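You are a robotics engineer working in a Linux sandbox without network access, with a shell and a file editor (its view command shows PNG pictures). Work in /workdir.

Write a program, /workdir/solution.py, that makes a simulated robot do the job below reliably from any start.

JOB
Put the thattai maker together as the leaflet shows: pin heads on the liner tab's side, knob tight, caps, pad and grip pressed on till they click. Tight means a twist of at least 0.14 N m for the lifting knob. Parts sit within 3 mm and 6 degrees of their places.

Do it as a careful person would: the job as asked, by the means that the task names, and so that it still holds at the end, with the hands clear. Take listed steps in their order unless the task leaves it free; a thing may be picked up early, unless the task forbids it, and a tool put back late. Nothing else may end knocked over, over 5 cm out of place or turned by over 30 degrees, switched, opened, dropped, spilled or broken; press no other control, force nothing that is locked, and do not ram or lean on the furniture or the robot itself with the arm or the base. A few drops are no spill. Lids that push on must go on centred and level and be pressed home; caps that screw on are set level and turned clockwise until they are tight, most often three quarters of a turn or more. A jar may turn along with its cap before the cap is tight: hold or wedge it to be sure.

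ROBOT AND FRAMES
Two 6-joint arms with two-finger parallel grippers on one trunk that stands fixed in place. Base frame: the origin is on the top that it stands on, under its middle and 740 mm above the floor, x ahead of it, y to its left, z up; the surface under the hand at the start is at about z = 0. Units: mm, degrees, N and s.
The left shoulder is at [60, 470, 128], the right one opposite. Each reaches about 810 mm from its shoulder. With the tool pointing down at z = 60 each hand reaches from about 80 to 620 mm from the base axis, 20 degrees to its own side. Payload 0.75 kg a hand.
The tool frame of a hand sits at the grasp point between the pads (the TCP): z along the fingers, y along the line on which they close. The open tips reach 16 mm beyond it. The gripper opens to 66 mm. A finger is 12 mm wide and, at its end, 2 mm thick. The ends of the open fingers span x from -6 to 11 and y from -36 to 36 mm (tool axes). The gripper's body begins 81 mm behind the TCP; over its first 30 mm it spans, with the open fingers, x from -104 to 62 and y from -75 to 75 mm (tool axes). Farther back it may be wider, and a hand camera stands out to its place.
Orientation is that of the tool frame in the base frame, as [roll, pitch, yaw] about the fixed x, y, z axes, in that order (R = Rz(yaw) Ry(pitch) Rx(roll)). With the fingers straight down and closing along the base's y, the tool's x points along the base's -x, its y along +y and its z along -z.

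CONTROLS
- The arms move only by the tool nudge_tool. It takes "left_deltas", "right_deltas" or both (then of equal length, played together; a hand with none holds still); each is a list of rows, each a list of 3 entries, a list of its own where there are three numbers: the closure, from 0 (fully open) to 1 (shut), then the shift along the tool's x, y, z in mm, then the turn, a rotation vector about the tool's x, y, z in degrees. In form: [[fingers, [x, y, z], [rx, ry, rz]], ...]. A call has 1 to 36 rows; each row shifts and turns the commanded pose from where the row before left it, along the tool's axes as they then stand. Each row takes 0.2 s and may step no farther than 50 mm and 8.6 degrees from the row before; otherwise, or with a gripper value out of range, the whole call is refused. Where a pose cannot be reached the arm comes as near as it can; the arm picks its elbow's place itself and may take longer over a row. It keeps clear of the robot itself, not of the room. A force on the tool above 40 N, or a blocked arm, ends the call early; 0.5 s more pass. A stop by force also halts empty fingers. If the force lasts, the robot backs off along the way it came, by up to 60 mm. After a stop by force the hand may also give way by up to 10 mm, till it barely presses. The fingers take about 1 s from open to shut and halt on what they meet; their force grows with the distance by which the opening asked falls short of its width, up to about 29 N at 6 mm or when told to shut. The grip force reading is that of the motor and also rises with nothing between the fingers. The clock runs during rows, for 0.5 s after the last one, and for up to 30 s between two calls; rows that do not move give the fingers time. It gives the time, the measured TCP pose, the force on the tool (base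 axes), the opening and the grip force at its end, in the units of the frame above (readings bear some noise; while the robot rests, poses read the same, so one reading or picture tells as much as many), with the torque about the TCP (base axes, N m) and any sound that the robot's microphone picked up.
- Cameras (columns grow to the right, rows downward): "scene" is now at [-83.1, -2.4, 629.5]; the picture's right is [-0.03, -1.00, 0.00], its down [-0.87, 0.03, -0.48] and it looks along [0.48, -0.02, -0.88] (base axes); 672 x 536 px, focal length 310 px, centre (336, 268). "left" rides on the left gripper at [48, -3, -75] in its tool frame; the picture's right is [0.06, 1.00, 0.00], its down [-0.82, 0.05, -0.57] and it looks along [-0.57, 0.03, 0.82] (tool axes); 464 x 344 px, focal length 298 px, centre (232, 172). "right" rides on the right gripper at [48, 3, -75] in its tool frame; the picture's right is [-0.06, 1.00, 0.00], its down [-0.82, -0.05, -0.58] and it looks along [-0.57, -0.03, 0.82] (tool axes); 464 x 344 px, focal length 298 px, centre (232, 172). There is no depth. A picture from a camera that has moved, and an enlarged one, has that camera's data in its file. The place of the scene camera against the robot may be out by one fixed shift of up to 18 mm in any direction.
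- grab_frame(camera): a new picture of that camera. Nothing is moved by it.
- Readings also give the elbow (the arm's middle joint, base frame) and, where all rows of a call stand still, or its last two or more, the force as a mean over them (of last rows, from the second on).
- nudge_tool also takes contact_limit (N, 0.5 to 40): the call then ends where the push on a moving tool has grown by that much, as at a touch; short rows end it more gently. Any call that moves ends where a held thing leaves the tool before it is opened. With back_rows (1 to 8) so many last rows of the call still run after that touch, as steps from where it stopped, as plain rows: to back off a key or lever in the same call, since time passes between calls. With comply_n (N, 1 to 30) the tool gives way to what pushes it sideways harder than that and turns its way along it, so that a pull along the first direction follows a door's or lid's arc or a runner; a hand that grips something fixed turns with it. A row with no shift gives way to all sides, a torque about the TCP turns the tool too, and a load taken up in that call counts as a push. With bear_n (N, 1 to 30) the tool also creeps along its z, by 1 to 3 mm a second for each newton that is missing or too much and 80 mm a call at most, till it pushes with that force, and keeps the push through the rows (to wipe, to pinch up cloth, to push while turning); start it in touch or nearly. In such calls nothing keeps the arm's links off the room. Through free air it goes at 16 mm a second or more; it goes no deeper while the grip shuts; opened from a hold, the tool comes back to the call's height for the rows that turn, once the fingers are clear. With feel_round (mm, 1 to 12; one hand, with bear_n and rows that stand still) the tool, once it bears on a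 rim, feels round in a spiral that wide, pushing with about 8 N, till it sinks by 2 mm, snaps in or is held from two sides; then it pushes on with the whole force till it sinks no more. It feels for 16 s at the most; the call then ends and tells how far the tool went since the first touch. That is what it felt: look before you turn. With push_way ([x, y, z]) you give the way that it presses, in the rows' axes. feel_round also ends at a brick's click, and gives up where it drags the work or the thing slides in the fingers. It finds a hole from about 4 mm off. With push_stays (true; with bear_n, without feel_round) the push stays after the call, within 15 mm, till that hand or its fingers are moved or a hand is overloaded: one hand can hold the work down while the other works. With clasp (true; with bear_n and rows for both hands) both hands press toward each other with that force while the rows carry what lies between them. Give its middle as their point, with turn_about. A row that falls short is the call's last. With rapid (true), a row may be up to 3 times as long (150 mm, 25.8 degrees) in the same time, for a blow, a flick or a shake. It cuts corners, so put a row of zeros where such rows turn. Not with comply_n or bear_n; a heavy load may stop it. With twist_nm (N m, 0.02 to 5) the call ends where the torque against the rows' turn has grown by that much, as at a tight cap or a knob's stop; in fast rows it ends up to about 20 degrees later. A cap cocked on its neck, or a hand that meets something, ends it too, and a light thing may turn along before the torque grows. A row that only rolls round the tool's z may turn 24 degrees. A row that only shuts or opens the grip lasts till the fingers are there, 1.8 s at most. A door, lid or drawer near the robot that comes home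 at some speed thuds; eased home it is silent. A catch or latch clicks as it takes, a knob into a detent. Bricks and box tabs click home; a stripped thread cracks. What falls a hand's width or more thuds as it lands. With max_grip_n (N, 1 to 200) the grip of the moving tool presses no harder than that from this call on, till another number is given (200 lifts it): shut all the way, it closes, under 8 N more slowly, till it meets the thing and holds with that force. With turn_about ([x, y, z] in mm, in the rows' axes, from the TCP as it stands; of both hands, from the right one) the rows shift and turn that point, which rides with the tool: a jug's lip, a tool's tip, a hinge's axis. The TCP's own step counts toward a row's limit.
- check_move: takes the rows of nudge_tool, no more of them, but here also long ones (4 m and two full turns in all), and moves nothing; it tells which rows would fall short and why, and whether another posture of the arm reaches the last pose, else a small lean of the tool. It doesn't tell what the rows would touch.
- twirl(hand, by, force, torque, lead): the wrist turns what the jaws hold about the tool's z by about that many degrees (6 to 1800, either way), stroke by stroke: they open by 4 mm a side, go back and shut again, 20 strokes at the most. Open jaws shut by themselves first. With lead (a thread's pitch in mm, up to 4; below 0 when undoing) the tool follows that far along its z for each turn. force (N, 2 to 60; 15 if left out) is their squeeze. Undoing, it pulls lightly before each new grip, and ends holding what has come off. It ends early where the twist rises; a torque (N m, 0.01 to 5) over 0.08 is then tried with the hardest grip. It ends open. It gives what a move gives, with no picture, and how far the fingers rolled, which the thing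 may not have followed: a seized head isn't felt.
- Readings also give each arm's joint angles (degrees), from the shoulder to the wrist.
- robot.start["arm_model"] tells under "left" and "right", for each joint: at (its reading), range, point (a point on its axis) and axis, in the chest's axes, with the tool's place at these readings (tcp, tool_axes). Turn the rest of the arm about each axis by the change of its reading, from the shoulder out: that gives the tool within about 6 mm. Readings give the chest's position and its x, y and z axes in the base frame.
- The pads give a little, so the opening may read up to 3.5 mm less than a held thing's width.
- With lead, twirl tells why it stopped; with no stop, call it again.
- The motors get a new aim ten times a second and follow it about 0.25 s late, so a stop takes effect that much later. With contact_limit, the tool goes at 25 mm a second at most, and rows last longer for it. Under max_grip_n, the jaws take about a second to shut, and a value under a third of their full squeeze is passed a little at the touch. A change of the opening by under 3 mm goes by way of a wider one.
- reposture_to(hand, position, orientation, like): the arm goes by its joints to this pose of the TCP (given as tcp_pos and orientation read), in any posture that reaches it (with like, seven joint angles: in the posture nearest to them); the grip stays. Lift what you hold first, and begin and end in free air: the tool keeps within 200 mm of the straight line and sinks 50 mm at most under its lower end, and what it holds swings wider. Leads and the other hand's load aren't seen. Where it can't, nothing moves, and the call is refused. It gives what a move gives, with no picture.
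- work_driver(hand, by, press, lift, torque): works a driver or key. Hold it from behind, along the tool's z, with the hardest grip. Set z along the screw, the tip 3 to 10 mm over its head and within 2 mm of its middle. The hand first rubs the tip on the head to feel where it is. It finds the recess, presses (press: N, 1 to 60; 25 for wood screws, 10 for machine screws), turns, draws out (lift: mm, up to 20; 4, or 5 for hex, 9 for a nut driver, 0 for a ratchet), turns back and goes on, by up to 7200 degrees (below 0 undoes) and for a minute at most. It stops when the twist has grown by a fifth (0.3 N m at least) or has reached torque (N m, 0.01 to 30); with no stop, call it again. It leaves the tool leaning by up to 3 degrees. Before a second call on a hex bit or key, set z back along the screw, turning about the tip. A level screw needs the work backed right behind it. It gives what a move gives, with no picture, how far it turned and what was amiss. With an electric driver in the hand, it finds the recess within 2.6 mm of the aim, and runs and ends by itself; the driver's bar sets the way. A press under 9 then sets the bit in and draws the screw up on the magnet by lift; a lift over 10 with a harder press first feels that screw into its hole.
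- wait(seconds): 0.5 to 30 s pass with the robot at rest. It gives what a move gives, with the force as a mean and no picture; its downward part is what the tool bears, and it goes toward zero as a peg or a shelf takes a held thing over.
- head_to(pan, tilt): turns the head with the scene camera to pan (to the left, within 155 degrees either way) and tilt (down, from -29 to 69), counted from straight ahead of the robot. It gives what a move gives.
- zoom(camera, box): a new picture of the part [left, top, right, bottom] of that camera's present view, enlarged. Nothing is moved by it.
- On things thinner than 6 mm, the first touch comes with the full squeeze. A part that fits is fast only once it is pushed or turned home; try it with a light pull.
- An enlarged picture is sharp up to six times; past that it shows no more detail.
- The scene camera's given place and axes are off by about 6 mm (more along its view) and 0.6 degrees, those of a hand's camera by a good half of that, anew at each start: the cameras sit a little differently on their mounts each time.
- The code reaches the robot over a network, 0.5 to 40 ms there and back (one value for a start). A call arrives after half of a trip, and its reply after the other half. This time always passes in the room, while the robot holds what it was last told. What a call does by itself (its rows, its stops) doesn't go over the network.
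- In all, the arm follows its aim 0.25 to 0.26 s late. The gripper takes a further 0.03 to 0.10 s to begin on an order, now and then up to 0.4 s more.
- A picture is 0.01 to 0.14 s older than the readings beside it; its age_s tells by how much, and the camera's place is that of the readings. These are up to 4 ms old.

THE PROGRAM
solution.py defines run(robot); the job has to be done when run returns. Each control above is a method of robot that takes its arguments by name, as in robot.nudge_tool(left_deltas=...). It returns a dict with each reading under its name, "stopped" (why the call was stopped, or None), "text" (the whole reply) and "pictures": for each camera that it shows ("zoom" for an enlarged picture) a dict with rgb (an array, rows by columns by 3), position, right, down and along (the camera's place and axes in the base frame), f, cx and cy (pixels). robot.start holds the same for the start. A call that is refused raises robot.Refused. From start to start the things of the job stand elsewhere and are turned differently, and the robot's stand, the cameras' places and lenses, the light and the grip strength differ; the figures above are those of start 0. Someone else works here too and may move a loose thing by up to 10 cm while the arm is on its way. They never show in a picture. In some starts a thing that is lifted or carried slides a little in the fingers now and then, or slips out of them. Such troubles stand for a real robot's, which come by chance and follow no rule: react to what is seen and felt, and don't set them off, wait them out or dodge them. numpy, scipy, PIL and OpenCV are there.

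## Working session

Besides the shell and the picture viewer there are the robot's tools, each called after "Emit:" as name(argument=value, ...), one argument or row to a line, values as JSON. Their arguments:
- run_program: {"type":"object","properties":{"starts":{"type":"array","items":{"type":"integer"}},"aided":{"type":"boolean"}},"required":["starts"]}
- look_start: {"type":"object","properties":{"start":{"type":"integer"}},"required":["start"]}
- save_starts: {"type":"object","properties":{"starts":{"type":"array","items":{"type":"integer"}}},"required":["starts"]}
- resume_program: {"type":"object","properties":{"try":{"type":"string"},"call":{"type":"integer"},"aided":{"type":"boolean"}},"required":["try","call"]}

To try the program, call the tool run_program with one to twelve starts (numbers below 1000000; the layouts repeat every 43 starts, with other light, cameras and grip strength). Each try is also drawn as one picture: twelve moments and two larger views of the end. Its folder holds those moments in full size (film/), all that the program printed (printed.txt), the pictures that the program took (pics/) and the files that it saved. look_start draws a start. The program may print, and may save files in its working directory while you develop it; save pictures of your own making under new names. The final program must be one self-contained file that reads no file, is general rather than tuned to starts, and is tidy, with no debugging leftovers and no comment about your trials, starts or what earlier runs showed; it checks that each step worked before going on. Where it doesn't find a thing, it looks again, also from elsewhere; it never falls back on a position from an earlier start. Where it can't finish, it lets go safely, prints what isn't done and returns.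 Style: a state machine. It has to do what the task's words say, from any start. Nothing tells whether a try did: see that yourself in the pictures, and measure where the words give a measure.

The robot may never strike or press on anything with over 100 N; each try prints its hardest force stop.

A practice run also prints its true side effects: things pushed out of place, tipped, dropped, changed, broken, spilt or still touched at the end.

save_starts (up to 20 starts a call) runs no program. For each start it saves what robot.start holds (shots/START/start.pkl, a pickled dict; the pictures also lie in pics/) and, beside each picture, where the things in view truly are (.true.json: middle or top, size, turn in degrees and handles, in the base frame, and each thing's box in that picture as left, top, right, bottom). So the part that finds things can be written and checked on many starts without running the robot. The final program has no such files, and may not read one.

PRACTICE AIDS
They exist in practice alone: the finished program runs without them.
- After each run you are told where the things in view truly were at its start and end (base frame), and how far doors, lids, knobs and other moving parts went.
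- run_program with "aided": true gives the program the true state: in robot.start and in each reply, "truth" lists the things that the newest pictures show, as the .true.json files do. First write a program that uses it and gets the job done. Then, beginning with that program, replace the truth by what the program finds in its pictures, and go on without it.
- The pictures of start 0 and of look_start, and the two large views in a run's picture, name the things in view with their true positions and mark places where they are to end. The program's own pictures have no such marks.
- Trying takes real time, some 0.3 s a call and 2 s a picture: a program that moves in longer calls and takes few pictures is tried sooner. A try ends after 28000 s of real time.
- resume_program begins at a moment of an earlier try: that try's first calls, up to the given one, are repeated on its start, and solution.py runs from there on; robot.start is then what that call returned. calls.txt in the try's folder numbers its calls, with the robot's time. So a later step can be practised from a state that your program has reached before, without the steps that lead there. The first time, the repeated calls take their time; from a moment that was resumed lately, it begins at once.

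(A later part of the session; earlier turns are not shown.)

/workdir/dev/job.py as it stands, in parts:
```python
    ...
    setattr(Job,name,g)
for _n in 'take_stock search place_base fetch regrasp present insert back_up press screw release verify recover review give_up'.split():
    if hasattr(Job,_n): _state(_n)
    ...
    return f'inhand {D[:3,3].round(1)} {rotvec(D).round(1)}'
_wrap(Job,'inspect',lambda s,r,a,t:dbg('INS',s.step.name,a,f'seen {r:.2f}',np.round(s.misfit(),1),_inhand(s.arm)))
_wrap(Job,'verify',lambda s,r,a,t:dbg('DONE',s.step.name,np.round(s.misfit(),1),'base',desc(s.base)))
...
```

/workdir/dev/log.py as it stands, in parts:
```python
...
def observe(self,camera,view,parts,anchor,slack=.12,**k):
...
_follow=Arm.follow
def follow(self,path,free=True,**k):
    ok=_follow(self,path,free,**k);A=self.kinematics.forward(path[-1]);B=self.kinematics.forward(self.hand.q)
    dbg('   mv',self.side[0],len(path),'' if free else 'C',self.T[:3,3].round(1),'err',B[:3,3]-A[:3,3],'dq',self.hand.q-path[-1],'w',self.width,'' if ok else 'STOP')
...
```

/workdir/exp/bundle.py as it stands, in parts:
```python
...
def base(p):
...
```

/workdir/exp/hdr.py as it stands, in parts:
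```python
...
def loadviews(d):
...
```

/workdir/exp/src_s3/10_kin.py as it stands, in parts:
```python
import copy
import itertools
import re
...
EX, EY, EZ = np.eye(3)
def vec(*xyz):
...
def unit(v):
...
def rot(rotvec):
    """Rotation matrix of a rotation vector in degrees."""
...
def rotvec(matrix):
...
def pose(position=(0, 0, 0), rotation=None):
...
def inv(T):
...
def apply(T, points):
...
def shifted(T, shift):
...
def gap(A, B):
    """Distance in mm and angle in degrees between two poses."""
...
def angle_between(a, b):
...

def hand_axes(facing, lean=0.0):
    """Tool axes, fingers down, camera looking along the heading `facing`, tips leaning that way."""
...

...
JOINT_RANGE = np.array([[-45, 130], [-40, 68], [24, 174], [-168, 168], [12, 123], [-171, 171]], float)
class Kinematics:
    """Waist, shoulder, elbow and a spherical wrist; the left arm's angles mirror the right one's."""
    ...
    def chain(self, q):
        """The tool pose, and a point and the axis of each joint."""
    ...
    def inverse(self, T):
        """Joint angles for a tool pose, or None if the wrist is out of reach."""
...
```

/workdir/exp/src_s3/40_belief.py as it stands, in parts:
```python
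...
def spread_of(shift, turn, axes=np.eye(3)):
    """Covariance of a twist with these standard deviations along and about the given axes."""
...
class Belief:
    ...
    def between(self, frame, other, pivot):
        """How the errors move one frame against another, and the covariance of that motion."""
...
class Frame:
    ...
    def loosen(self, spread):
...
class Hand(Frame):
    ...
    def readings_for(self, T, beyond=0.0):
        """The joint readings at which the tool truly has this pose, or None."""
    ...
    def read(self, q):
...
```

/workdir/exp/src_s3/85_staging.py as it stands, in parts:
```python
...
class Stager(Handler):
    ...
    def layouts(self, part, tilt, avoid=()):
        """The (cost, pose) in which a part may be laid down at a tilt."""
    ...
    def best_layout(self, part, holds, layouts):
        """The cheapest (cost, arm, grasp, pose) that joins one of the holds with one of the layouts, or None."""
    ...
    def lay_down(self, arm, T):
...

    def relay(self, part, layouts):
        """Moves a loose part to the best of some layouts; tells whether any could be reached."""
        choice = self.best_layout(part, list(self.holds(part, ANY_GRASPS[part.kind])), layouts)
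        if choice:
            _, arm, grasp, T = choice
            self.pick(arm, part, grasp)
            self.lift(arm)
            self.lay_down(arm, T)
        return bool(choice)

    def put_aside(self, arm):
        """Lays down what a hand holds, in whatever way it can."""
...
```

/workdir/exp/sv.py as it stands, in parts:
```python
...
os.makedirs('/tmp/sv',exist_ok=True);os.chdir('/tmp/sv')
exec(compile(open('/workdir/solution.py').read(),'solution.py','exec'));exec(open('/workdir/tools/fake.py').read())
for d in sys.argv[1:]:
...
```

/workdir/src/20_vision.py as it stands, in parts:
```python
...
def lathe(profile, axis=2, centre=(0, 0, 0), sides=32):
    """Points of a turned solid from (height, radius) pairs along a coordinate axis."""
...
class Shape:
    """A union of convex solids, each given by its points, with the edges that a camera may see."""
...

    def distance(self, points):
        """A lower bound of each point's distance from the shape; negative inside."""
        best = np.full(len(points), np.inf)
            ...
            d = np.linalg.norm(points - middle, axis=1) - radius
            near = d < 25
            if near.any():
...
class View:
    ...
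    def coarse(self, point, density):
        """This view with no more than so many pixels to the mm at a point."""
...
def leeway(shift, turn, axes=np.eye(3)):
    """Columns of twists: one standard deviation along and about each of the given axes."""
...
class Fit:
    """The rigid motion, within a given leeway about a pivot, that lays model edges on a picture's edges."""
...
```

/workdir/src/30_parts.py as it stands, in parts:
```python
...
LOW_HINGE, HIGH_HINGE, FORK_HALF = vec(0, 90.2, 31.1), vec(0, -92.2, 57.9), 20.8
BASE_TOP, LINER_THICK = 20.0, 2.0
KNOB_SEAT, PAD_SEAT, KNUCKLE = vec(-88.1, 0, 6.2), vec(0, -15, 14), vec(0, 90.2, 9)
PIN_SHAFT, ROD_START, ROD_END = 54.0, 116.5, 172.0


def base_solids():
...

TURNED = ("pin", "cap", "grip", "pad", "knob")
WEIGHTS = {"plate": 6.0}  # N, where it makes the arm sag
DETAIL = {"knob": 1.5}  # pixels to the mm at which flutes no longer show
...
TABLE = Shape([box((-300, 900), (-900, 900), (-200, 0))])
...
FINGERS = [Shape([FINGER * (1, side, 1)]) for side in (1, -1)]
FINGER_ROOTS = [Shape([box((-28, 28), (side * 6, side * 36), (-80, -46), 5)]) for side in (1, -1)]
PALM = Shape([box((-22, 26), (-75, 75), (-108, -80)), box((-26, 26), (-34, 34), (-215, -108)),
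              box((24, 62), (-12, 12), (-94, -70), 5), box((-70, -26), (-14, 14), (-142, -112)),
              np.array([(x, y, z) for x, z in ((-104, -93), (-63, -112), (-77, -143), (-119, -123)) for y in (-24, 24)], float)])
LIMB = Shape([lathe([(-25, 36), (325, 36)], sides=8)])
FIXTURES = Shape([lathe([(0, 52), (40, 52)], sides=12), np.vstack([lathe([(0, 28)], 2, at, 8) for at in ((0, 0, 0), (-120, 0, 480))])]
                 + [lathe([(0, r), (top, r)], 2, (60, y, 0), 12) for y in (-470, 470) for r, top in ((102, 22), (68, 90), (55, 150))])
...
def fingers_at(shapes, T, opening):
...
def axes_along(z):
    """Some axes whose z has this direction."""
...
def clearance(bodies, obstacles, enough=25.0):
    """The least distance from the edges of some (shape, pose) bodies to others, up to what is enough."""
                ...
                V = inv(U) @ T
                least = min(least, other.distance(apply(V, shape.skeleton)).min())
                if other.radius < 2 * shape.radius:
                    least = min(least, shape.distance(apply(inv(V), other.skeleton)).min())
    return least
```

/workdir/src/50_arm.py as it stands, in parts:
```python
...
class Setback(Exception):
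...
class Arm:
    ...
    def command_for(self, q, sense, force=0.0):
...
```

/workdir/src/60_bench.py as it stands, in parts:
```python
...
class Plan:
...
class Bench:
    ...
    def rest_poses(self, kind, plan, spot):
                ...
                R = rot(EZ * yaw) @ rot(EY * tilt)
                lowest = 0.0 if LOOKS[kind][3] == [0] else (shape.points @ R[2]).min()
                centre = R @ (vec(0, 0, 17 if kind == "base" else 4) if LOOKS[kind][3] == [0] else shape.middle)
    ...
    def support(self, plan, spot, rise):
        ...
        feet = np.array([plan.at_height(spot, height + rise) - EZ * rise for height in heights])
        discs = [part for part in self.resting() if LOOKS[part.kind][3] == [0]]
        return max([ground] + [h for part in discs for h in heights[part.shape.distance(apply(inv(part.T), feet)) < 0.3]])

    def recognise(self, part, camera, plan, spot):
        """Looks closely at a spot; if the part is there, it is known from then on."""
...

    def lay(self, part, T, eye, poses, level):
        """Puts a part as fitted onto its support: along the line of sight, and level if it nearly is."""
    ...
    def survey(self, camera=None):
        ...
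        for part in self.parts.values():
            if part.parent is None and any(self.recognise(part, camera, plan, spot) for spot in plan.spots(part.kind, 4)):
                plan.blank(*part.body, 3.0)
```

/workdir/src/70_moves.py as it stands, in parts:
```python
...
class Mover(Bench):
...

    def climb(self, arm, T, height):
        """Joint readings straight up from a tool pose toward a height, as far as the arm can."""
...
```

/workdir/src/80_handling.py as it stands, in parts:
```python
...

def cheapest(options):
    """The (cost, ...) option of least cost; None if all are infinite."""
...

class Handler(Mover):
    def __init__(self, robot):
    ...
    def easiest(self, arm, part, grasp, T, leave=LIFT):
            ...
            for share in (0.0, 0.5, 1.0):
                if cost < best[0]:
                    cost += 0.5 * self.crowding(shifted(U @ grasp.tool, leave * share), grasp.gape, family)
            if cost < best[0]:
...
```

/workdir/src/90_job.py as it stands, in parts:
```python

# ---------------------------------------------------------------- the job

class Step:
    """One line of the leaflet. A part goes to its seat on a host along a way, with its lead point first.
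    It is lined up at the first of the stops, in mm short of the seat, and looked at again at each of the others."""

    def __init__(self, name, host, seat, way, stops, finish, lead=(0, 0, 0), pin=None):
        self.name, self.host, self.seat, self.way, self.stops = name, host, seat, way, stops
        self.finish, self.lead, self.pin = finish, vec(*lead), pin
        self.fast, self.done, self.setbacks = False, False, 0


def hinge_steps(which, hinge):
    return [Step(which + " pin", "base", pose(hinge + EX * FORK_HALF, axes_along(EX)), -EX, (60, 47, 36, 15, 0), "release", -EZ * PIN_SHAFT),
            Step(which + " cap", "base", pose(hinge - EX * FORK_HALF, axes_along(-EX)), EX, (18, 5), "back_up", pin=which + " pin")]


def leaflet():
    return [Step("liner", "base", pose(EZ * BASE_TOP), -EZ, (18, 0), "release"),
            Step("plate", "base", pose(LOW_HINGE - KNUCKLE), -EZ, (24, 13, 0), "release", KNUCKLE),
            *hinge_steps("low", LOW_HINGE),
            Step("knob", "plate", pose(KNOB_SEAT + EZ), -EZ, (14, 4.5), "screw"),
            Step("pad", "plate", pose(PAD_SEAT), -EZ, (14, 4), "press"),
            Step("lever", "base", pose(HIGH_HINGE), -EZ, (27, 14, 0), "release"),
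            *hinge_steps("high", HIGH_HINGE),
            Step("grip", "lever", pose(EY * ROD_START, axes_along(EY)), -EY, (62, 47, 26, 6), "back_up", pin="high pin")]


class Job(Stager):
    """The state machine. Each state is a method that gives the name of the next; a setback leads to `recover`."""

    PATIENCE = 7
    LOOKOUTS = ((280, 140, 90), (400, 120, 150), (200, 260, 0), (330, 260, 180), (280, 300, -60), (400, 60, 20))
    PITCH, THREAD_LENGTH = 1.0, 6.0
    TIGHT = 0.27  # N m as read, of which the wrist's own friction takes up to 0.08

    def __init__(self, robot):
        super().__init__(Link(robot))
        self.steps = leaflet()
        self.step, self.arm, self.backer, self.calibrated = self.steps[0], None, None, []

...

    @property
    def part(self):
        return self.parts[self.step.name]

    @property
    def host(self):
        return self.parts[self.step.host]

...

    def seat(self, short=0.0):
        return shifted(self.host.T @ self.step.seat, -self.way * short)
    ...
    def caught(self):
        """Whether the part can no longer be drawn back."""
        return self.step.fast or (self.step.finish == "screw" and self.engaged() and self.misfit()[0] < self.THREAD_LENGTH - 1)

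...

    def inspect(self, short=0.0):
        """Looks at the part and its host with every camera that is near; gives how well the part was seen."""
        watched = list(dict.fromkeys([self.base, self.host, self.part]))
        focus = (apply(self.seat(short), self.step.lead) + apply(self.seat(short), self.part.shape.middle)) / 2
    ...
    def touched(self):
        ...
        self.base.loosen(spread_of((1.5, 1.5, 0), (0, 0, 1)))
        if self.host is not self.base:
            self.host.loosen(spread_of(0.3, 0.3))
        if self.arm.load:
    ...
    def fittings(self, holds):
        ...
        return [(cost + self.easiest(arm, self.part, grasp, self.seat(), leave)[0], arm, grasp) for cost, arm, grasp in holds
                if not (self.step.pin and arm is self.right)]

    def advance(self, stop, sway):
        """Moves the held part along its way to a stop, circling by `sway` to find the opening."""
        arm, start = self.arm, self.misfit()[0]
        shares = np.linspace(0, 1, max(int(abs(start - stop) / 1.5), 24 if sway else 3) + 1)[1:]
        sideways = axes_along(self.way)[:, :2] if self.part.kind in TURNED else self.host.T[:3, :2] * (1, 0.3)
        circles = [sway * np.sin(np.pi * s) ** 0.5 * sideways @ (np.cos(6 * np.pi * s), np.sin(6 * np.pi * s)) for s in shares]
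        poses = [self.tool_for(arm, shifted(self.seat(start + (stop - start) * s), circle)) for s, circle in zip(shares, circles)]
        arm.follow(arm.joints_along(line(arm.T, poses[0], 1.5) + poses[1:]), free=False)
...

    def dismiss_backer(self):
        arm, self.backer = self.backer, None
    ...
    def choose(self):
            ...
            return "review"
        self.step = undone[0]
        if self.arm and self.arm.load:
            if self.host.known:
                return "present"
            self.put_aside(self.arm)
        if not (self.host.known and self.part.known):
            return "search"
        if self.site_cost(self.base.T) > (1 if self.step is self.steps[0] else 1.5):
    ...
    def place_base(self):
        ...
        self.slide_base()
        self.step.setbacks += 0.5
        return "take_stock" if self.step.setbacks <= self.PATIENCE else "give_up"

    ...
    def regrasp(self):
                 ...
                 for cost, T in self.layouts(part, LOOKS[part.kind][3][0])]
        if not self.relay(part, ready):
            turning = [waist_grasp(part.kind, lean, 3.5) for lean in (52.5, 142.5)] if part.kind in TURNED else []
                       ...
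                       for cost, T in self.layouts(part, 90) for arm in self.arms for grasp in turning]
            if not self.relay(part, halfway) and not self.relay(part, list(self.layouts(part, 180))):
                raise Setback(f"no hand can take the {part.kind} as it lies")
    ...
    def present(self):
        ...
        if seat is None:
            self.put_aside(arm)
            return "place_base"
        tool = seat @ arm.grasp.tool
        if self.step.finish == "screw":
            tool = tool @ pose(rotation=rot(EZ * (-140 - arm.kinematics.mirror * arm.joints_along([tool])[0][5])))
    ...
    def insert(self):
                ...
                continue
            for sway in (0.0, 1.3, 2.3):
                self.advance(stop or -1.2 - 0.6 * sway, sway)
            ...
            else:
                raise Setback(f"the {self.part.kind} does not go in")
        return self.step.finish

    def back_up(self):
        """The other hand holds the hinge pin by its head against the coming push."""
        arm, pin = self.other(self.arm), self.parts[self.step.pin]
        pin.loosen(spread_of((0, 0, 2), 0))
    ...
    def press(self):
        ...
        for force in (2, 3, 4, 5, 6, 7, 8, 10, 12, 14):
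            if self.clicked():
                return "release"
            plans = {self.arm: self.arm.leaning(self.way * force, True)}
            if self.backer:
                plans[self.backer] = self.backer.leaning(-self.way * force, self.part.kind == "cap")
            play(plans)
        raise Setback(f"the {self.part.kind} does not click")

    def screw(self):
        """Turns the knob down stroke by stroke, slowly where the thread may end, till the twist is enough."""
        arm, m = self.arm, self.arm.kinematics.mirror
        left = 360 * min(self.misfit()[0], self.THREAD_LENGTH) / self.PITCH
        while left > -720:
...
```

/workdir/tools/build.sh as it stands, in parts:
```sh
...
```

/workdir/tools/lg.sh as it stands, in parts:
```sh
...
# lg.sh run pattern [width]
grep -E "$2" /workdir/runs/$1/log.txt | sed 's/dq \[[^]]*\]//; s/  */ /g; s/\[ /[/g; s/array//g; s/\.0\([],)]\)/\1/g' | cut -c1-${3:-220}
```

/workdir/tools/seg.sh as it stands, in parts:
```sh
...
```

```bash
cd /workdir && tools/seg.sh 023_start7 430 500 '>>' 400 | sed 's/.*(row/(row/' ; cat > /tmp/a.py <<'EOF'
exec(open('/workdir/exp/hdr.py').read())
V=loadviews('/workdir/runs/023_start7');K=Kinematics('left')
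for n in sorted(V):
    e=V[n]
    if n>430 and e['cam']=='left' and e['name']=='pad' and n-1 not in V:
        T,w=e['hands'][0];q=K.inverse(T);j=K.chain(q)[1]
        up=[(LIMB,pose(j[1],axes_along(j[2]-j[1])))]
        U=shifted(T,-EZ*22)
        print(n,T[:3,3].round(),'z',T[:3,2].round(2),'x',T[:3,0].round(2),q.round(),'fix %.0f %.0f up %.0f'%(clearance([(PALM,T)],[(FIXTURES,np.eye(4))],99),clearance([(PALM,U)],[(FIXTURES,np.eye(4))],99),clearance([(PALM,T)],up,99)))
print([(k,T[:3,3].round(),T[:3,2].round(1)) for k,T in e['bodies'] if k in('pad','base')])
EOF
python3 /tmp/a.py
```

```text
(row 15: the arm would meet the robot's body; short by 3.0 mm and 2.0 degrees)
(row 2: the arm would meet the robot's body; short by 6.0 mm and 1.0 degrees)
(row 2: the arm would meet the robot's body; short by 7.0 mm and 2.0 degrees)
(row 2: the arm would meet the robot's body; short by 5.0 mm and 1.0 degrees)
(row 2: the arm would meet the robot's body; short by 6.0 mm and 1.0 degrees)
(row 2: the arm would meet the robot's body; short by 5.0 mm and 1.0 degrees)
(row 33: the arm would meet the robot's body; short by 3.0 mm and 3.0 degrees)
(row 2: the arm would meet the robot's body; short by 3.0 mm and 1.0 degrees)
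440 [122. 330.  69.] z [ 0.73  0.23 -0.64] x [-0.68  0.2  -0.7 ] [114.  -8. 149. -36.  79. 129.] fix 25 20 up 25
450 [119. 332.  68.] z [ 0.56  0.23 -0.8 ] x [0.82 0.   0.57] [106. -16. 149. -29.  74. -55.] fix 26 25 up 26
460 [121. 329.  71.] z [ 0.74  0.21 -0.63] x [-0.67  0.23 -0.71] [116.  -8. 150. -36.  80. 128.] fix 26 21 up 25
470 [117. 331.  68.] z [ 0.56  0.23 -0.79] x [ 0.82 -0.02  0.58] [107. -16. 149. -29.  74. -55.] fix 26 25 up 25
480 [117. 329.  71.] z [ 0.74  0.2  -0.64] x [-0.67  0.26 -0.7 ] [117.  -8. 150. -36.  80. 127.] fix 25 21 up 26
495 [116. 327.  70.] z [ 0.75  0.18 -0.64] x [-0.66  0.24 -0.71] [117.  -8. 150. -36.  79. 129.] fix 25 19 up 25
[('base', array([291.,   1.,  12.]), array([-0.,  0.,  1.])), ('pad', array([132., 337.,  11.]), array([-1., -0.,  0.]))]
```

```bash
cd /workdir && cat > dev/t9.py <<'EOF'
def run(robot):
    job=Job(robot);rng=np.random.default_rng(1);out=[]
    for a in job.arms: job.park(a)
    arm=job.left;K=arm.kinematics
    while len(out)<500:
        R=rot(np.r_[rng.normal(size=2)*35,0])@hand_axes(rng.uniform(-180,180))
        T=pose((rng.uniform(40,230),rng.uniform(-50,420),rng.uniform(12,110)),R);q=K.inverse(T)
        if q is None or R[2,2]>-.45 or (q<JOINT_RANGE[:,0]).any() or (q>JOINT_RANGE[:,1]).any(): continue
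        if clearance([(PALM,T)]+fingers_at(FINGERS,T,40),[(FIXTURES,np.eye(4)),(TABLE,np.eye(4))])<0: continue
        j=K.chain(q)[1]
        if j[3][0]>170: continue
        D=inv(arm.command)@T
        try: r=robot.check_move(left_deltas=[[0,D[:3,3].tolist(),rotvec(D).tolist()]])['text']
        except robot.Refused as e: r='REF '+str(e)
        out.append((T,q,r))
    pickle.dump(out,open('probe.pkl','wb'))
EOF
tools/build.sh dev/log.py dev/t9.py
```

```text
2050 solution.py
```

Emit:
resume_program(
  try="023_start7",
  call=4,
)

```text
start 7: the program crashed; ended at 16 s after 0 calls; force stops 0; side effects: none; picture: runs/024_start7/film.png
truly, at the start (base frame, mm): hinged base middle [324.0, -20.0, 47.0], turned -90.0 degrees; liner disc middle [357.0, -274.0, 24.0], turned -84.0 degrees; top plate middle [387.0, 192.0, 23.0], turned -6.0 degrees; lever arm middle [255.0, -261.0, 32.0], turned 180.0 degrees; hinge pin middle [185.0, -211.0, 32.0], turned 90.0 degrees; hinge pin middle [185.0, -321.0, 32.0], turned 90.0 degrees; pressure pad middle [129.0, 331.0, 11.0], turned -81.0 degrees; lifting knob middle [85.0, 254.0, 14.0], turned 77.0 degrees; hand grip middle [185.0, 216.0, 34.0], turned -90.0 degrees; pin cap middle [230.0, 99.0, 32.0], turned -90.0 degrees; pin cap middle [175.0, 99.0, 32.0], turned -90.0 degrees; teal parts board middle [305.0, -20.0, 16.0], turned -90.0 degrees; thattai maker leaflet middle [624.0, -57.0, 133.0], turned -91.0 degrees
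truly, at the end (base frame, mm): hinged base middle [324.0, -20.0, 47.0], turned -90.0 degrees; liner disc middle [357.0, -274.0, 24.0], turned -84.0 degrees; top plate middle [387.0, 192.0, 23.0], turned -6.0 degrees; lever arm middle [255.0, -261.0, 32.0], turned 180.0 degrees; hinge pin middle [185.0, -211.0, 32.0], turned 90.0 degrees; hinge pin middle [185.0, -321.0, 32.0], turned 90.0 degrees; pressure pad middle [129.0, 331.0, 11.0], turned -81.0 degrees; lifting knob middle [85.0, 254.0, 14.0], turned 77.0 degrees; hand grip middle [185.0, 216.0, 34.0], turned -90.0 degrees; pin cap middle [230.0, 99.0, 32.0], turned -90.0 degrees; pin cap middle [175.0, 99.0, 32.0], turned -90.0 degrees; checked cloth middle [599.0, -399.0, 16.0], its own corners [[633.0, -364.0, 1.0], [575.0, -300.0, 3.0], [542.0, -469.0, 7.0], [697.0, -483.0, 1.0]], 29% lying open
Traceback (most recent call last):
  File "solution.py", line 2036, in run
    job=Job(robot);rng=np.random.default_rng(1);out=[]
  File "solution.py", line 1599, in __init__
    super().__init__(Link(robot))
    ~~~~~~~~~~~~~~~~^^^^^^^^^^^^^
  File "solution.py", line 1303, in __init__
    super().__init__(robot)
    ~~~~~~~~~~~~~~~~^^^^^^^
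  File "solution.py", line 950, in __init__
    self.left, self.right = self.arms = [Arm(robot, side, self.trunk) for side in ("left", "right")]
                                         ~~~^^^^^^^^^^^^^^^^^^^^^^^^^
  File "solution.py", line 744, in __init__
    self.camera = Camera(robot, side, Frame(trunk.belief, self.hand, pose((48, 3 * m, -75), mount.as_matrix()), spread_of(3, 0.3)))
                  ~~~~~~^^^^^^^^^^^^^^^^^^^^^^^^^^^^^^^^^^^^^^^^^^^^^^^^^^^^^^^^^^^^^^^^^^^^^^^^^^^^^^^^^^^^^^^^^^^^^^^^^^^^^^^^^^^
  File "solution.py", line 684, in __init__
    self.lens = View(robot.start["pictures"][name])
                     ~~~~~~~~~~~~~~~~~~~~~~~^^^^^^
KeyError: 'left'
```

```bash
cd /workdir && cat > /tmp/a.py <<'EOF'
import pickle,glob,re,collections
o=pickle.load(open(glob.glob('/workdir/runs/024*/probe.pkl')[0],'rb'))
c=collections.Counter(re.sub(r'-?[\d.]+','#',r)[:230] for T,q,r in o)
for k,v in c.most_common(6): print(v,k)
EOF
python3 /tmp/a.py
```

```text
Traceback (most recent call last):
  File "/tmp/a.py", line 2, in <module>
    o=pickle.load(open(glob.glob('/workdir/runs/024*/probe.pkl')[0],'rb'))
                       ~~~~~~~~~~~~~~~~~~~~~~~~~~~~~~~~~~~~~~~~~^^^
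IndexError: list index out of range
```

Emit:
run_program(
  starts=[7],
  aided=true,
)

```text
start 7: the program ran to its end; ended at 36 s after 503 calls; force stops 0; side effects: none; picture: runs/025_start7/film.png
truly, at the start (base frame, mm): hinged base middle [324.0, -20.0, 47.0], turned -90.0 degrees; liner disc middle [357.0, -274.0, 24.0], turned -84.0 degrees; top plate middle [387.0, 192.0, 23.0], turned -6.0 degrees; lever arm middle [255.0, -261.0, 32.0], turned 180.0 degrees; hinge pin middle [185.0, -211.0, 32.0], turned 90.0 degrees; hinge pin middle [185.0, -321.0, 32.0], turned 90.0 degrees; pressure pad middle [129.0, 331.0, 11.0], turned -81.0 degrees; lifting knob middle [85.0, 254.0, 14.0], turned 77.0 degrees; hand grip middle [185.0, 216.0, 34.0], turned -90.0 degrees; pin cap middle [230.0, 99.0, 32.0], turned -90.0 degrees; pin cap middle [175.0, 99.0, 32.0], turned -90.0 degrees; teal parts board middle [305.0, -20.0, 16.0], turned -90.0 degrees; thattai maker leaflet middle [624.0, -57.0, 133.0], turned -91.0 degrees
truly, at the end (base frame, mm): hinged base middle [324.0, -20.0, 47.0], turned -90.0 degrees; liner disc middle [357.0, -274.0, 24.0], turned -84.0 degrees; top plate middle [387.0, 192.0, 23.0], turned -6.0 degrees; lever arm middle [255.0, -261.0, 32.0], turned 180.0 degrees; hinge pin middle [185.0, -211.0, 32.0], turned 90.0 degrees; hinge pin middle [185.0, -321.0, 32.0], turned 90.0 degrees; pressure pad middle [129.0, 331.0, 11.0], turned -81.0 degrees; lifting knob middle [85.0, 254.0, 14.0], turned 77.0 degrees; hand grip middle [185.0, 216.0, 34.0], turned -90.0 degrees; pin cap middle [230.0, 99.0, 32.0], turned -90.0 degrees; pin cap middle [175.0, 99.0, 32.0], turned -90.0 degrees; checked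 cloth middle [599.0, -399.0, 16.0], its own corners [[633.0, -364.0, 1.0], [575.0, -300.0, 3.0], [542.0, -469.0, 7.0], [697.0, -483.0, 1.0]], 29% lying open
```

```bash
cd /workdir && sed -i 's/024\*/025*/' /tmp/a.py && python3 /tmp/a.py
```

```text
367 every row is in reach
84 left hand would fall short: row # (row #: joint # at its end (# is at the shoulder); short by # mm and # degrees; another posture of the arm reaches the last pose)
26 left hand would fall short: row # (row #: the arm would meet the robot's body; short by # mm and # degrees; no clear posture reaches the last pose from here; it does with the tool turned by [#, #, #] degrees about the base axes)
9 left hand would fall short: row # (row #: the arm would meet the robot's body; short by # mm and # degrees; no clear posture reaches the last pose from here)
7 left hand would fall short: row # (row #: joint # at its end (# is at the shoulder); short by # mm and # degrees; no clear posture reaches the last pose from here; it does with the tool turned by [#, #, #] degrees about the base a
3 left hand would fall short: row # (row #: joint # at its end (# is at the shoulder); short by # mm and # degrees; no clear posture reaches the last pose from here)
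```

```bash
cd /workdir && cat > /tmp/a.py <<'EOF'
exec(open('/workdir/exp/hdr.py').read())
o=pickle.load(open('/workdir/runs/025_start7/probe.pkl','rb'));K=Kinematics('left')
S=dict(post=Shape([lathe([(0, 52), (40, 52)], sides=12)]),pole=Shape([np.vstack([lathe([(0, 28)], 2, at, 8) for at in ((0, 0, 0), (-120, 0, 480))])]),
 foot=Shape([lathe([(0, r), (top, r)], 2, (60, 470, 0), 12) for r, top in ((102, 22), (68, 90), (55, 150))]))
def cl(B,S_,T=np.eye(4)):
    P=apply(inv(T),np.vstack([apply(U,s.skeleton) for s,U in B]));return min((P@p[:,:3].T+p[:,3]).max(1).min() for p,_,_ in S_.solids)
rows=[]
for T,q,r in o:
    bad='no clear posture' in r
    j=K.chain(q)[1];H=[(PALM,T)]+fingers_at(FINGER_ROOTS,T,66)
    rows.append([bad,'body' in r]+[cl(H,s) for s in S.values()]+[cl(H,LIMB,pose(j[1],axes_along(j[2]-j[1])))]+list(q[:5])+list(j[3]))
R=np.array(rows);m=np.minimum(R[:,4],R[:,5]);p=R[:,2:4].min(1)
for lo in range(-10,70,10): 
    k=(m>=lo)&(m<lo+10)&(p>60);k2=(p>=lo)&(p<lo+10)&(m>60);print(lo,'own',k.sum(),R[k,0].sum(),'pole',k2.sum(),R[k2,0].sum())
print(R[(R[:,0]>0)&(m>30)&(p>30)].round().astype(int)[:12,1:])
EOF
python3 /tmp/a.py
```

```text
-10 own 2 2.0 pole 1 1.0
0 own 10 10.0 pole 17 7.0
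10 own 12 6.0 pole 32 5.0
20 own 19 6.0 pole 25 1.0
30 own 26 5.0 pole 28 1.0
40 own 18 1.0 pole 29 0.0
50 own 13 0.0 pole 40 0.0
60 own 16 0.0 pole 35 0.0
[[  1 242 291  34  57  60 -18 147  -8  81 158 299 242]
 [  1  38  47 204 198  74  16 118  70  35 156 129 188]
 [  1 141 171  36  49  99  -2 141 -15  88  20 229 203]
 [  1 167 208  31  46  84  -2 146 -11  72  84 248 185]
 [  0 150 173  45  59  99  -4 140 -15  86  21 227 214]
 [  1 166 181  38  71 127  -4 140 -23  84 -87 272 216]
 [  0 156 167  37  55 109   1 143 -11  86 -19 241 184]]
```

```bash
cd /workdir && cat >> /tmp/a.py <<'EOF'
print('--')
P=[np.vstack([apply(U,s.skeleton) for s,U in [(PALM,T)]+fingers_at(FINGER_ROOTS,T,66)]) for T,q,r in o]
k=np.flatnonzero((p>45)&(m<90));bad=R[k,0]>0;res=[]
for top,ext,r0,t0 in itertools.product((130,150,170,190),(0,20,40),(0,15,30,45),(22,60,90)):
    d=[]
    for i in k:
        X=(P[i]-(60,470,0))@rot(EZ*-o[i][1][0]);X2=np.hypot(X[:,0],np.maximum(np.abs(X[:,1])-ext,0))
        d.append(min(np.hypot(np.maximum(X2-55,0),np.maximum(X[:,2]-top,0)).min(),np.hypot(np.maximum(np.hypot(X[:,0],X[:,1])-68-r0,0),np.maximum(X[:,2]-t0,0)).min()))
    d=np.array(d);e=min((((d<t)!=bad).sum(),t) for t in range(1,60));res.append((e,top,ext,r0,t0,round(d[bad].max()),round(d[~bad].min())))
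for r in sorted(res)[:4]: print(r)
print(len(k),bad.sum())
EOF
python3 /tmp/a.py | sed -n '/^--/,$p' | sed 's/np.int64//'
```

```text
--
(((11), 11), 150, 0, 15, 90, 45, 12)
(((12), 11), 150, 20, 15, 90, 43, 4)
(((12), 11), 170, 0, 15, 90, 45, 2)
(((12), 11), 190, 0, 15, 90, 45, 0)
160 30
```

```bash
cd /workdir && tools/seg.sh 023_start16 485 570 'INS|DONE' 100; echo; tools/seg.sh 023_start1 535 552 'INS|DONE' 100; echo; tools/seg.sh 023_start27 240 263 'INS|mv' 100; for s in 27 16 1 2; do grep DONE runs/023_start$s/log.txt | sed 's/.*DONE//; s/base.*//; s/  */ /g' | tr -d '\n'; echo; done
```

```text
486 INS lever (27,) seen 0.89 [25.3 2.5 0.7] inhand [-1.2 0.3 2.6] [0.4 -0.9 0.5]
493 INS lever (27,) seen 0.82 [27.6 0.3 0.1] inhand [-1.1 0.3 2.6] [0.3 -0.9 0.5]
497 INS lever (14,) seen 0.83 [12.5 0.6 0.3] inhand [-0.9 0.3 2.5] [0.6 -0.7 0.5]
501 INS lever (-1.2,) seen 0.86 [-0.8 0.8 0.7] inhand [-0.6 0.3 2.6] [1.1 -1.1 0.3]
509 INS lever () seen 0.81 [-2.1 1.2 1.] 
528 INS lever (-1.2,) seen 0.85 [-1.3 1.2 3.] inhand [0. -0. -0.5] [2.8 -0.5 -0.]
536 INS lever () seen 0.75 [-2.1 1.6 2.4] 
557 INS lever (-1.2,) seen 0.76 [-1.2 0.9 3.5] inhand [1.4 -0. -0.2] [3. -0.2 -0.]
561 INS lever (-1.98,) seen 0.76 [-1.2 0.7 0.3] inhand [0.9 0. -0.2] [3.3 -0.2 0.1]
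569 INS lever () seen 0.79 [-2.1 0.8 0.7] 
569 DONE lever [-2.1 0.8 0.7] base [266.5 0.1 49.] yaw -86.2 tilt 0.2

538 INS lever (14,) seen 0.84 [15.2 1.2 0.9] inhand [-1.8 0.3 0.9] [1. -5.1 0.1]
542 INS lever (-1.2,) seen 0.84 [0.1 0.6 0.8] inhand [-1.5 0.3 0.7] [1.6 -5.6 -0.]
550 INS lever () seen 0.83 [-2.3 1.7 1.2] 

244 INS knob (14,) seen 0.67 [29. 1.1 8.1] inhand [2.3 -0. 0.6] [0.1 -8.1 -0.1]
245 mv l 4 [320.8 57.5 79.2] err [0.58 -0.67 -5.01] w 26.7 
246 mv l 2 [320.4 57.6 82.7] err [0.28 -0.57 -1.41] w 26.7 
247 mv l 1 [319.8 58.5 83.6] err [-0.42 0.33 -0.61] w 26.7 
250 INS knob (14,) seen 0.62 [12.8 1.1 0.6] inhand [2.5 -0.1 0.2] [0.4 -7.4 -0.]
251 mv l 6 C [319.4 58.5 80.2] err [-0.65 0.47 6.02] w 26.7 
254 INS knob (4.5,) seen 0.76 [8.8 0.5 5.7] inhand [-0.1 -0.2 1.7] [0.7 -2.2 -0.1]
255 mv l 27 C [318.7 53.8 83.] err [-0.49 -0.82 7.26] w 26.7 
258 INS knob (4.5,) seen 0.74 [11.7 1.3 1.7] inhand [-0.3 -0.1 1.9] [0.3 -1. -0.2]
259 mv l 25 C [318.7 53.7 82.5] err [-0.11 -0.64 6.35] w 26.7 
262 INS knob (4.5,) seen 0.69 [10.8 1.7 0.8] inhand [0.1 -0.2 1.7] [0.1 -0.8 -0.4]
 liner [0.1 0.5 0.4]  plate [-0.2 1.1 0.6]  low pin [1.1 0.6 0.5]  low cap [1. 0.4 0.4]  knob [0.1 0.2 0.2]  pad [0.1 0.3 0.4]  lever [-0.5 0.5 0.5]  high pin [-0. 0.2 0.4]  high cap [0.2 0.9 0.5]  grip [-0.2 0.9 0.9] 
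 liner [0.7 0.7 0.2]  plate [-0.2 0.9 0.5]  low pin [0.4 0.9 0.5]  low cap [-0.3 1.1 0.3]  knob [-0.3 0.3 0.6]  pad [0.2 0.2 0.8]  lever [-2.1 0.8 0.7]  high pin [-0. 0.1 0.5]  high cap [0.3 0.8 0.8]  grip [0.3 1.1 0.7] 
 liner [0.7 1.5 0.4]  plate [-0.3 0.9 0.6]  low pin [-0.3 0.8 0.9]  low cap [0.2 0.5 0.4]  knob [-0.1 1.1 0.3]  pad [0.5 0.4 0.3]  lever [-0.5 0.8 1. ]  high pin [-0.3 0.3 0.7]  high cap [0.8 0.4 0.5]  grip [1.4 2.3 1.8] 
 liner [0.1 0.8 0.2]  plate [-0.5 0.7 0.3]  low pin [-0.3 0.8 0.4]  low cap [1.2 0.5 0.1]  knob [-1.1 0.9 0.7]  pad [0. 0.4 0.4]  lever [-0.8 0.6 0.7]  high pin [-0.2 0.5 0.7]  high cap [-0.1 0.7 0.4]  grip [0.4 0.6 0.5] 
```

```bash
cd /workdir && cat > tools/mvstat.py <<'EOF'
import sys,re,glob,numpy as np
for pat in sys.argv[1:]:
    E={'short':[],'long':[]}
    for f in glob.glob(f'/workdir/runs/{pat}/log.txt'):
        for l in open(f):
            m=re.search(r'mv . (\d+)  \[.*?\] err \[(.*?)\]',l)
            if m and 'STOP' not in l: E['short' if int(m[1])<=8 else 'long'].append(np.linalg.norm(np.array(m[2].split(),float)))
    print(pat,{k:(len(v),np.percentile(v,[50,80,95,99]).round(1).tolist()) for k,v in E.items()})
EOF
python3 tools/mvstat.py '020*' '023*'; tools/seg.sh 023_start27 232 246 'mv l' 100; head -c 600 runs/023_start27/calls.txt | tail -c 300; ls runs/023_start27
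```

```text
020* {'short': (260, [1.7, 3.1, 4.9, 7.8]), 'long': (158, [2.6, 4.0, 5.7, 7.5])}
023* {'short': (529, [1.6, 3.0, 5.4, 9.4]), 'long': (330, [2.7, 5.1, 8.2, 21.9])}
232 mv l 4 [90.2 232.3 33.1] err [-0.17 -1.22 -0.47] w 42.1 
233 mv l 2 C [90.3 232.8 30.2] err [0.01 -0.75 0.61] w 42.1 
235 mv l 8 [90.4 234.8 72.7] err [0.09 1.83 -2.46] w 26.7 
237 mv l 33 [319.1 54.8 98.3] err [-0.41 0.13 -1.67] w 26.7 
245 mv l 4 [320.8 57.5 79.2] err [0.58 -0.67 -5.01] w 26.7 
246 mv l 2 [320.4 57.6 82.7] err [0.28 -0.57 -1.41] w 26.7 
b_frame
20 36.9 s nudge_tool
21 36.9 s grab_frame
22 43.0 s nudge_tool
23 43.0 s grab_frame
24 51.2 s nudge_tool
25 52.4 s nudge_tool
26 52.4 s grab_frame
27 60.5 s nudge_tool
28 61.2 s nudge_tool
29 61.2 s grab_frame
30 66.3 s nudge_tool
31 66.4 s grab_frame
32 72.3 s nudge_tool
33 72.3 s grab_framcalls.txt
film
film.png
log.txt
pics
printed.txt
solution.py
views.pkl
```

```bash
cd /workdir && cat > /tmp/e4.py <<'EOF'
import sys; sys.path.insert(0,'/workdir/tools'); from ed import *
between(BEN,'    def recognise(self','    def lay(self','''    def likeness(self, part, view, plan, spot, screens):
        """(cost, part, fitted pose, rest poses, whether level) if a part fits what is seen at a spot."""
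        shape = part.shape
        for poses, cradled in self.rest_poses(part.kind, plan, spot):
            trials = []
            for T in scan(view, shape, poses, 8 + 0.1 * shape.radius, screens)[:3 if shape.radius > 30 else 8]:
                level = cradled or abs(T[2, 2]) > 0.99
                for share in (1.0, 0.5):
                    middle = apply(T, shape.middle)
                    freedom = np.c_[leeway((2, 2, 8), 0, axes_along(middle - view.T[:3, 3])),
                                    leeway(0, (*[2.0 if level else 150 / shape.radius] * 2, 150 / shape.radius))]
                    fit = Fit(view, [(shape, T)], middle, freedom * share, screens, search=share == 1)
                    T = fit.motion @ T
                if fit.score > 0.55:
                    trials.append(((0.45 - fit.score) * fit.count * (1.1 if level else 1), part, T, poses, level))
            if trials:
                return cheapest(trials)
        return (np.inf,)

    def recognise(self, part, camera, plan, spot):
        """Looks closely at a spot; the part, or a like one that fits better there, is known from then on."""
        view = camera.view(spot, part.shape.radius + 25)
        if view:
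            view, screens = view.coarse(spot, DETAIL.get(part.kind, np.inf)), self.screens(camera)
            rivals = [other for other in self.parts.values()
                      if other is part or (other.parent is None and other.kind in DISCS and part.kind in DISCS)]
            best = cheapest(self.likeness(rival, view, plan, spot, screens) for rival in rivals)
            if best:
                _, part, T, poses, level = best
                self.lay(part, T, view.T[:3, 3], poses, level)
                self.observe(camera, view, [part], part)
                plan.blank(*part.body, 3.0)

''')
between(BEN,'''            if part.parent is None and any(self.recognise''',None,'''            for spot in plan.spots(part.kind, 4) if part.parent is None else ():
                if part.parent is None:
                    self.recognise(part, camera, plan, spot)
''')
s=open(BEN).read().replace('LOOKS[kind][3] == [0]','kind in DISCS').replace('LOOKS[part.kind][3] == [0]','part.kind in DISCS');open(BEN,'w').write(s)
sub(PAR,'TURNED = ("pin"','DISCS = ("base", "liner", "plate")\nTURNED = ("pin"')
s=open(HAN).read();i=s.index('def cheapest');j=s.index('class Handler');c=s[i:j];open(HAN,'w').write(s[:i]+s[j:])
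sub(KIN,'def hand_axes',c+'def hand_axes')
# oracle
sub(VIS,'''    def distance(self, points):
        """A lower bound of each point's distance from the shape; negative inside."""''','''    def distance(self, points, enough=25.0):
        """A lower bound of each point's distance from the shape, close up to what is enough; negative inside."""''')
sub(VIS,'near = d < 25','near = d < enough')
sub(PAR,'other.distance(apply(V, shape.skeleton))','other.distance(apply(V, shape.skeleton), enough)')
sub(PAR,'shape.distance(apply(inv(V), other.skeleton))','shape.distance(apply(inv(V), other.skeleton), enough)')
sub(MOV,'    def climb(self','''    def barred(self, arm, T):
        """Near its own body, the robot is asked whether it will go to a tool pose."""
        if clearance([(PALM, T)], [(FIXTURES, self.trunk.T)], 50.0) >= 50:
            return False
        step = inv(arm.command) @ arm.command_for(arm.hand.readings_for(T), np.zeros(6))
        rows = {arm.side + "_deltas": [[arm.closure, step[:3, 3].tolist(), rotvec(step).tolist()]]}
        return "no clear posture" in self.robot.check_move(**rows)["text"]

    def climb(self''')
sub(HAN,'''            if cost < best[0]:
                best = cost, U''','''            if cost < best[0] and not any(self.barred(arm, shifted(U @ grasp.tool, leave * share)) for share in (0, 1)):
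                best = cost, U''')
sub(STA,'''    def relay(self, part, layouts):
        """Moves a loose part to the best of some layouts; tells whether any could be reached."""
        choice = self.best_layout(part, list(self.holds(part, ANY_GRASPS[part.kind])), layouts)
        if choice:
            _, arm, grasp, T = choice
            self.pick(arm, part, grasp)
            self.lift(arm)
            self.lay_down(arm, T)
        return bool(choice)''','''    def relay(self, part, layouts, limit=np.inf):
        """Moves a loose part to the best of some layouts; tells whether any could be reached at a cost within the limit."""
        choice = self.best_layout(part, list(self.holds(part, ANY_GRASPS[part.kind])), layouts)
        if choice is None or choice[0] > limit:
            return False
        _, arm, grasp, T = choice
        self.park(self.other(arm))
        self.pick(arm, part, grasp)
        self.lift(arm)
        self.lay_down(arm, T)
        return True''')
sub(JOB,'if not self.relay(part, ready):','if not self.relay(part, ready, 2.0 + 2 * self.step.relaid):')
sub(JOB,'''            if not self.relay(part, halfway) and not self.relay(part, list(self.layouts(part, 180))):''',
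'''            overturned = list(self.layouts(part, 180)) if part.kind in TURNED else []
            if not any(self.relay(part, layouts) for layouts in (halfway, ready, overturned)):''')
sub(JOB,'''        self.step.setbacks += 0.5
        return "fetch" if self.step.setbacks <= self.PATIENCE else "give_up"''','''        self.step.relaid += 1
        return "fetch" if self.step.relaid <= self.PATIENCE else "give_up"''')
sub(JOB,'self.fast, self.done, self.setbacks = False, False, 0','self.fast, self.done, self.setbacks, self.relaid = False, False, 0, 0')
# steps
sub(JOB,'lead=(0, 0, 0), pin=None):','lead=(0, 0, 0), pin=None, through=None):')
sub(JOB,'self.finish, self.lead, self.pin = finish, vec(*lead), pin','self.finish, self.lead, self.pin, self.through = finish, vec(*lead), pin, through')
between(JOB,'def hinge_steps','class Job','''def hinge_steps(which, hinge, leaf):
    """A leaf goes into its fork, a pin through both from the liner tab's side, and a cap onto the pin's tip."""
    head, tip = (pose(hinge + side * FORK_HALF, axes_along(side)) for side in (EX, -EX))
    return [leaf, Step(which + " pin", "base", head, -EX, (60, 47, 36, 15, 0), "release", -EZ * PIN_SHAFT, through=leaf),
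            Step(which + " cap", "base", tip, EX, (18, 5), "back_up", pin=which + " pin")]


def leaflet():
    return [Step("liner", "base", pose(EZ * BASE_TOP), -EZ, (18, 0), "release"),
            *hinge_steps("low", LOW_HINGE, Step("plate", "base", pose(LOW_HINGE - KNUCKLE), -EZ, (24, 13, 0), "release", KNUCKLE)),
            Step("knob", "plate", pose(KNOB_SEAT + EZ), -EZ, (14, 4.5), "screw"),
            Step("pad", "plate", pose(PAD_SEAT), -EZ, (14, 4), "press"),
            *hinge_steps("high", HIGH_HINGE, Step("lever", "base", pose(HIGH_HINGE - EZ * 1.2), -EZ, (28, 15, 0), "release")),
            Step("grip", "lever", pose(EY * ROD_START, axes_along(EY)), -EY, (62, 47, 26, 6), "back_up", pin="high pin")]


''')
sub(JOB,'''    def seat(self, short=0.0):''','''    @property
    def bearers(self):
        """The parts on the base that the part goes onto or through."""
        return [self.parts[self.step.through.name]] if self.step.through else [self.host] * (self.host is not self.base)

    def seat(self, short=0.0):''')
sub(JOB,'watched = list(dict.fromkeys([self.base, self.host, self.part]))','watched = [self.base, *self.bearers, self.part]')
sub(JOB,'''        if self.host is not self.base:
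            self.host.loosen(spread_of(0.3, 0.3))''','''        for part in self.bearers:
            part.loosen(spread_of(0.4, (0.3, 0.3, 0.5)))''')
between(JOB,'    def advance(self','        shares = np.linspace','''    def advance(self, stop, sway, extra):
        """Moves the held part along its way to a stop, circling by `sway` to find the opening, and aims an extra shift past it."""
        arm, start = self.arm, self.misfit()[0]
''')
sub(JOB,'start + (stop - start) * s), circle))','start + (stop - start) * s), circle + extra * s))')
between(JOB,'''            for sway in (0.0, 1.3, 2.3):''','''            else:
                raise Setback(f"the {self.part.kind} does not go in")''','''            extra = self.way * (0 if stop else 1.2)
            for sway in (0.0, 0.8, 1.5, 2.3):
                self.advance(stop, sway, extra)
                short, beside, angle = self.misfit()
                if self.clicked() or (short < stop + 2.5 if stop else short < 1.5 and beside < 1.5 + 0.35 * sway and angle < 3):
                    break
                miss = apply(self.seat(stop), self.step.lead) - apply(self.part.T, self.step.lead)
                extra = 0.7 * extra + unit(miss) * min(np.linalg.norm(miss), 3.0)
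''')
sub(JOB,'''            if self.clicked():
                return "release"
            plans =''','''            if self.clicked():
                return "straighten" if self.part.kind == "grip" else "release"
            plans =''')
sub(JOB,'''    def screw(self):''','''    def straighten(self):
        """The lever has play on its pin; the hand on the grip swings it over the middle of the pad."""
        self.ease_off()
        for _ in range(4):
            self.touched()
            self.inspect()
            aside = apply(inv(self.base.T), self.part.middle)[0]
            if abs(aside) < 1.5:
                break
            self.arm.move(shifted(self.arm.T, -aside * self.base.T[:3, 0]), step=1.5, free=False)
        return "release"

    def screw(self):''')
sub(JOB,'''        if self.backer:
            play({each: each.leaning(self.way * sense) for each, sense in ((arm, 1), (self.backer, -1))})
''','''        self.ease_off()
''')
sub(JOB,'''    def dismiss_backer(self):''','''    def ease_off(self):
        if self.backer:
            play({arm: arm.leaning(self.way * sense) for arm, sense in ((self.arm, 1), (self.backer, -1))})

    def dismiss_backer(self):''')
sub(JOB,'''        self.step = undone[0]
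''','''        self.step = undone[0]
        leaf = self.step.through
        if leaf and self.step.setbacks > 1 + leaf.relaid:
            self.step = leaf
            leaf.done, leaf.relaid = self.home(-0.7), leaf.relaid + 1
            return "recover"
''')
sub(JOB,'''            if self.host.known:
                return "present"''','''            if self.host.known and self.arm.load is self.part:
                return "present"''')
sub('/workdir/dev/log.py','def follow(self,path,free=True,**k):\n','''_play=play
def play(plans,**o):
    pre={a:(a.hand.q,a.command,_ST['clock']) for a in plans};ok=_play(plans,**o)
    with open('moves.pkl','ab') as f:
        for a,c in plans.items(): pickle.dump(dict(n=_ST['n'],side=a.side,q0=pre[a][0],t0=pre[a][2],t1=_ST['clock'],cmd=[pre[a][1]]+list(c),q=a.hand.q,ok=ok,load=a.load and a.load.kind,weight=a.weight,goal=_ST.pop('goal',None),closure=a.closure,leads=a.leads.copy()),f)
    return ok
def follow(self,path,free=True,**k):
    _ST['goal']=(path,free)
''')
sub('/workdir/dev/job.py','press screw','press straighten screw')
EOF
python3 /tmp/e4.py; sed -n '/def choose/,/def search/p' src/90_job.py | head -12
```

```text
    def choose(self):
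        undone = [step for step in self.steps if not step.done]
        if not undone:
            return "review"
        self.step = undone[0]
        leaf = self.step.through
        if leaf and self.step.setbacks > 1 + leaf.relaid:
            self.step = leaf
            leaf.done, leaf.relaid = self.home(-0.7), leaf.relaid + 1
            return "recover"
        if self.arm and self.arm.load:
            if self.host.known and self.arm.load is self.part:
```

```bash
cd /workdir && cat > /tmp/e5.py <<'EOF'
import sys,re; sys.path.insert(0,'/workdir/tools'); from ed import *
between(JOB,'''        leaf = self.step.through
''','''        if self.arm and self.arm.load:''','')
between(JOB,'''    @property
    def way(self):''','    def inspect(self','')
s=open(JOB).read();i=s.index('class Job');j=s[i:]
j=re.sub(r'self\.(way|bearers|seat|misfit|engaged|caught|home)\b',r'self.step.\1',j)
j=j.replace('self.parts[self.step.name]','self.step.part').replace('self.parts[self.step.host]','self.step.host').replace('self.parts[self.step.pin]','self.step.pin').replace('leaflet()','leaflet(self.parts)')
j=j.replace('''miss = apply(self.step.seat(stop), self.step.lead) - apply(self.part.T, self.step.lead)''','miss = self.step.miss(stop)')
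j=j.replace('''                self.put_aside(arm)
        return "take_stock"''','''                self.put_aside(arm)
        if self.step.through and self.step.setbacks > 1 and not self.step.engaged():
            self.step.through.done = self.step.through.home(-0.7)
        return "take_stock"''')
open(JOB,'w').write('''

# ---------------------------------------------------------------- the job

class Step:
    """One line of the leaflet. A part goes to its place on a host in a direction, with its lead point first.
    It is lined up at the first of the stops, in mm short of the seat, and looked at again at each of the others.
    The state `finish` follows; a `pin` has to be held meanwhile, and a pin goes `through` the part of another step."""

    def __init__(self, parts, name, host, place, direction, stops, finish, lead=(0, 0, 0), pin=None, through=None):
        self.name, self.part, self.host, self.pin = name, parts[name], parts[host], parts.get(pin)
        self.place, self.direction, self.stops, self.finish, self.lead, self.through = place, direction, stops, finish, lead, through
        self.bearers = [through.part] if through else [self.host] if host != "base" else []
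        self.fast, self.done, self.setbacks, self.relaid = False, False, 0, 0

    @property
    def way(self):
        return self.host.T[:3, :3] @ self.direction

    def seat(self, short=0.0):
        return shifted(self.host.T @ self.place, -self.way * short)

    def miss(self, short=0.0):
        return apply(self.seat(short), self.lead) - apply(self.part.T, self.lead)

    def misfit(self):
        """How far the part's lead point is short of its seat and beside its way, and the part's angle from its seat."""
        T, seat = self.part.T, self.seat()
        angle = angle_between(T[:3, 2], seat[:3, 2]) if self.part.kind in TURNED else gap(T, seat)[1]
        return self.miss() @ self.way, np.linalg.norm(np.cross(self.miss(), self.way)), angle

    def engaged(self):
        short, beside, angle = self.misfit()
        return self.part.known and -5 < short < self.stops[0] - 4 and beside < 6 and angle < 15

    def caught(self):
        """Whether the part can no longer be drawn back."""
        return self.fast or (self.finish == "screw" and self.engaged() and self.misfit()[0] < THREAD_LENGTH - 1)

    def home(self, allowance=0.0):
        short, beside, angle = self.misfit()
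        return np.hypot(short, beside) < allowance + (3.5 if self.fast else 2.4) and angle < 5 + allowance


def leaflet(parts):
    step = functools.partial(Step, parts)

    def hinge(which, axis, leaf):
        """A leaf goes into its fork, a pin through both from the liner tab's side, and a cap onto the pin's tip."""
        head, tip = (pose(axis + side * FORK_HALF, axes_along(side)) for side in (EX, -EX))
        return [leaf, step(which + " pin", "base", head, -EX, (60, 47, 36, 15, 0), "release", -EZ * PIN_SHAFT, through=leaf),
                step(which + " cap", "base", tip, EX, (18, 5), "back_up", pin=which + " pin")]

    return [step("liner", "base", pose(EZ * BASE_TOP), -EZ, (18, 0), "release"),
            *hinge("low", LOW_HINGE, step("plate", "base", pose(LOW_HINGE - KNUCKLE), -EZ, (24, 13, 0), "release", KNUCKLE)),
            step("knob", "plate", pose(KNOB_SEAT + EZ), -EZ, (14, 4.5), "screw"),
            step("pad", "plate", pose(PAD_SEAT), -EZ, (14, 4), "press"),
            *hinge("high", HIGH_HINGE, step("lever", "base", pose(HIGH_HINGE - EZ * 1.2), -EZ, (28, 15, 0), "release")),
            step("grip", "lever", pose(EY * ROD_START, axes_along(EY)), -EY, (62, 47, 26, 6), "back_up", pin="high pin")]


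'''+j.replace('self.THREAD_LENGTH','THREAD_LENGTH').replace('self.PITCH','PITCH').replace('    PITCH, THREAD_LENGTH = 1.0, 6.0\n',''))
sub(PAR,'PIN_SHAFT, ROD_START, ROD_END = 54.0, 116.5, 172.0\n','PIN_SHAFT, ROD_START, ROD_END = 54.0, 116.5, 172.0\nPITCH, THREAD_LENGTH = 1.0, 6.0\n')
sub(KIN,'import itertools','import functools\nimport itertools')
s=open('/workdir/dev/job.py').read().replace('s.misfit()','s.step.misfit()');open('/workdir/dev/job.py','w').write(s)
EOF
python3 /tmp/e5.py; grep -n "misfit\|self.seat\|s\.seat\|def nudge\|def head_to" exp/dry.py | cut -c1-150
```

```text
11:    def nudge_tool(s,**kw):
52:    if s.step.finish!='release': s.arm.move(s.tool_for(s.arm,s.seat()))
```

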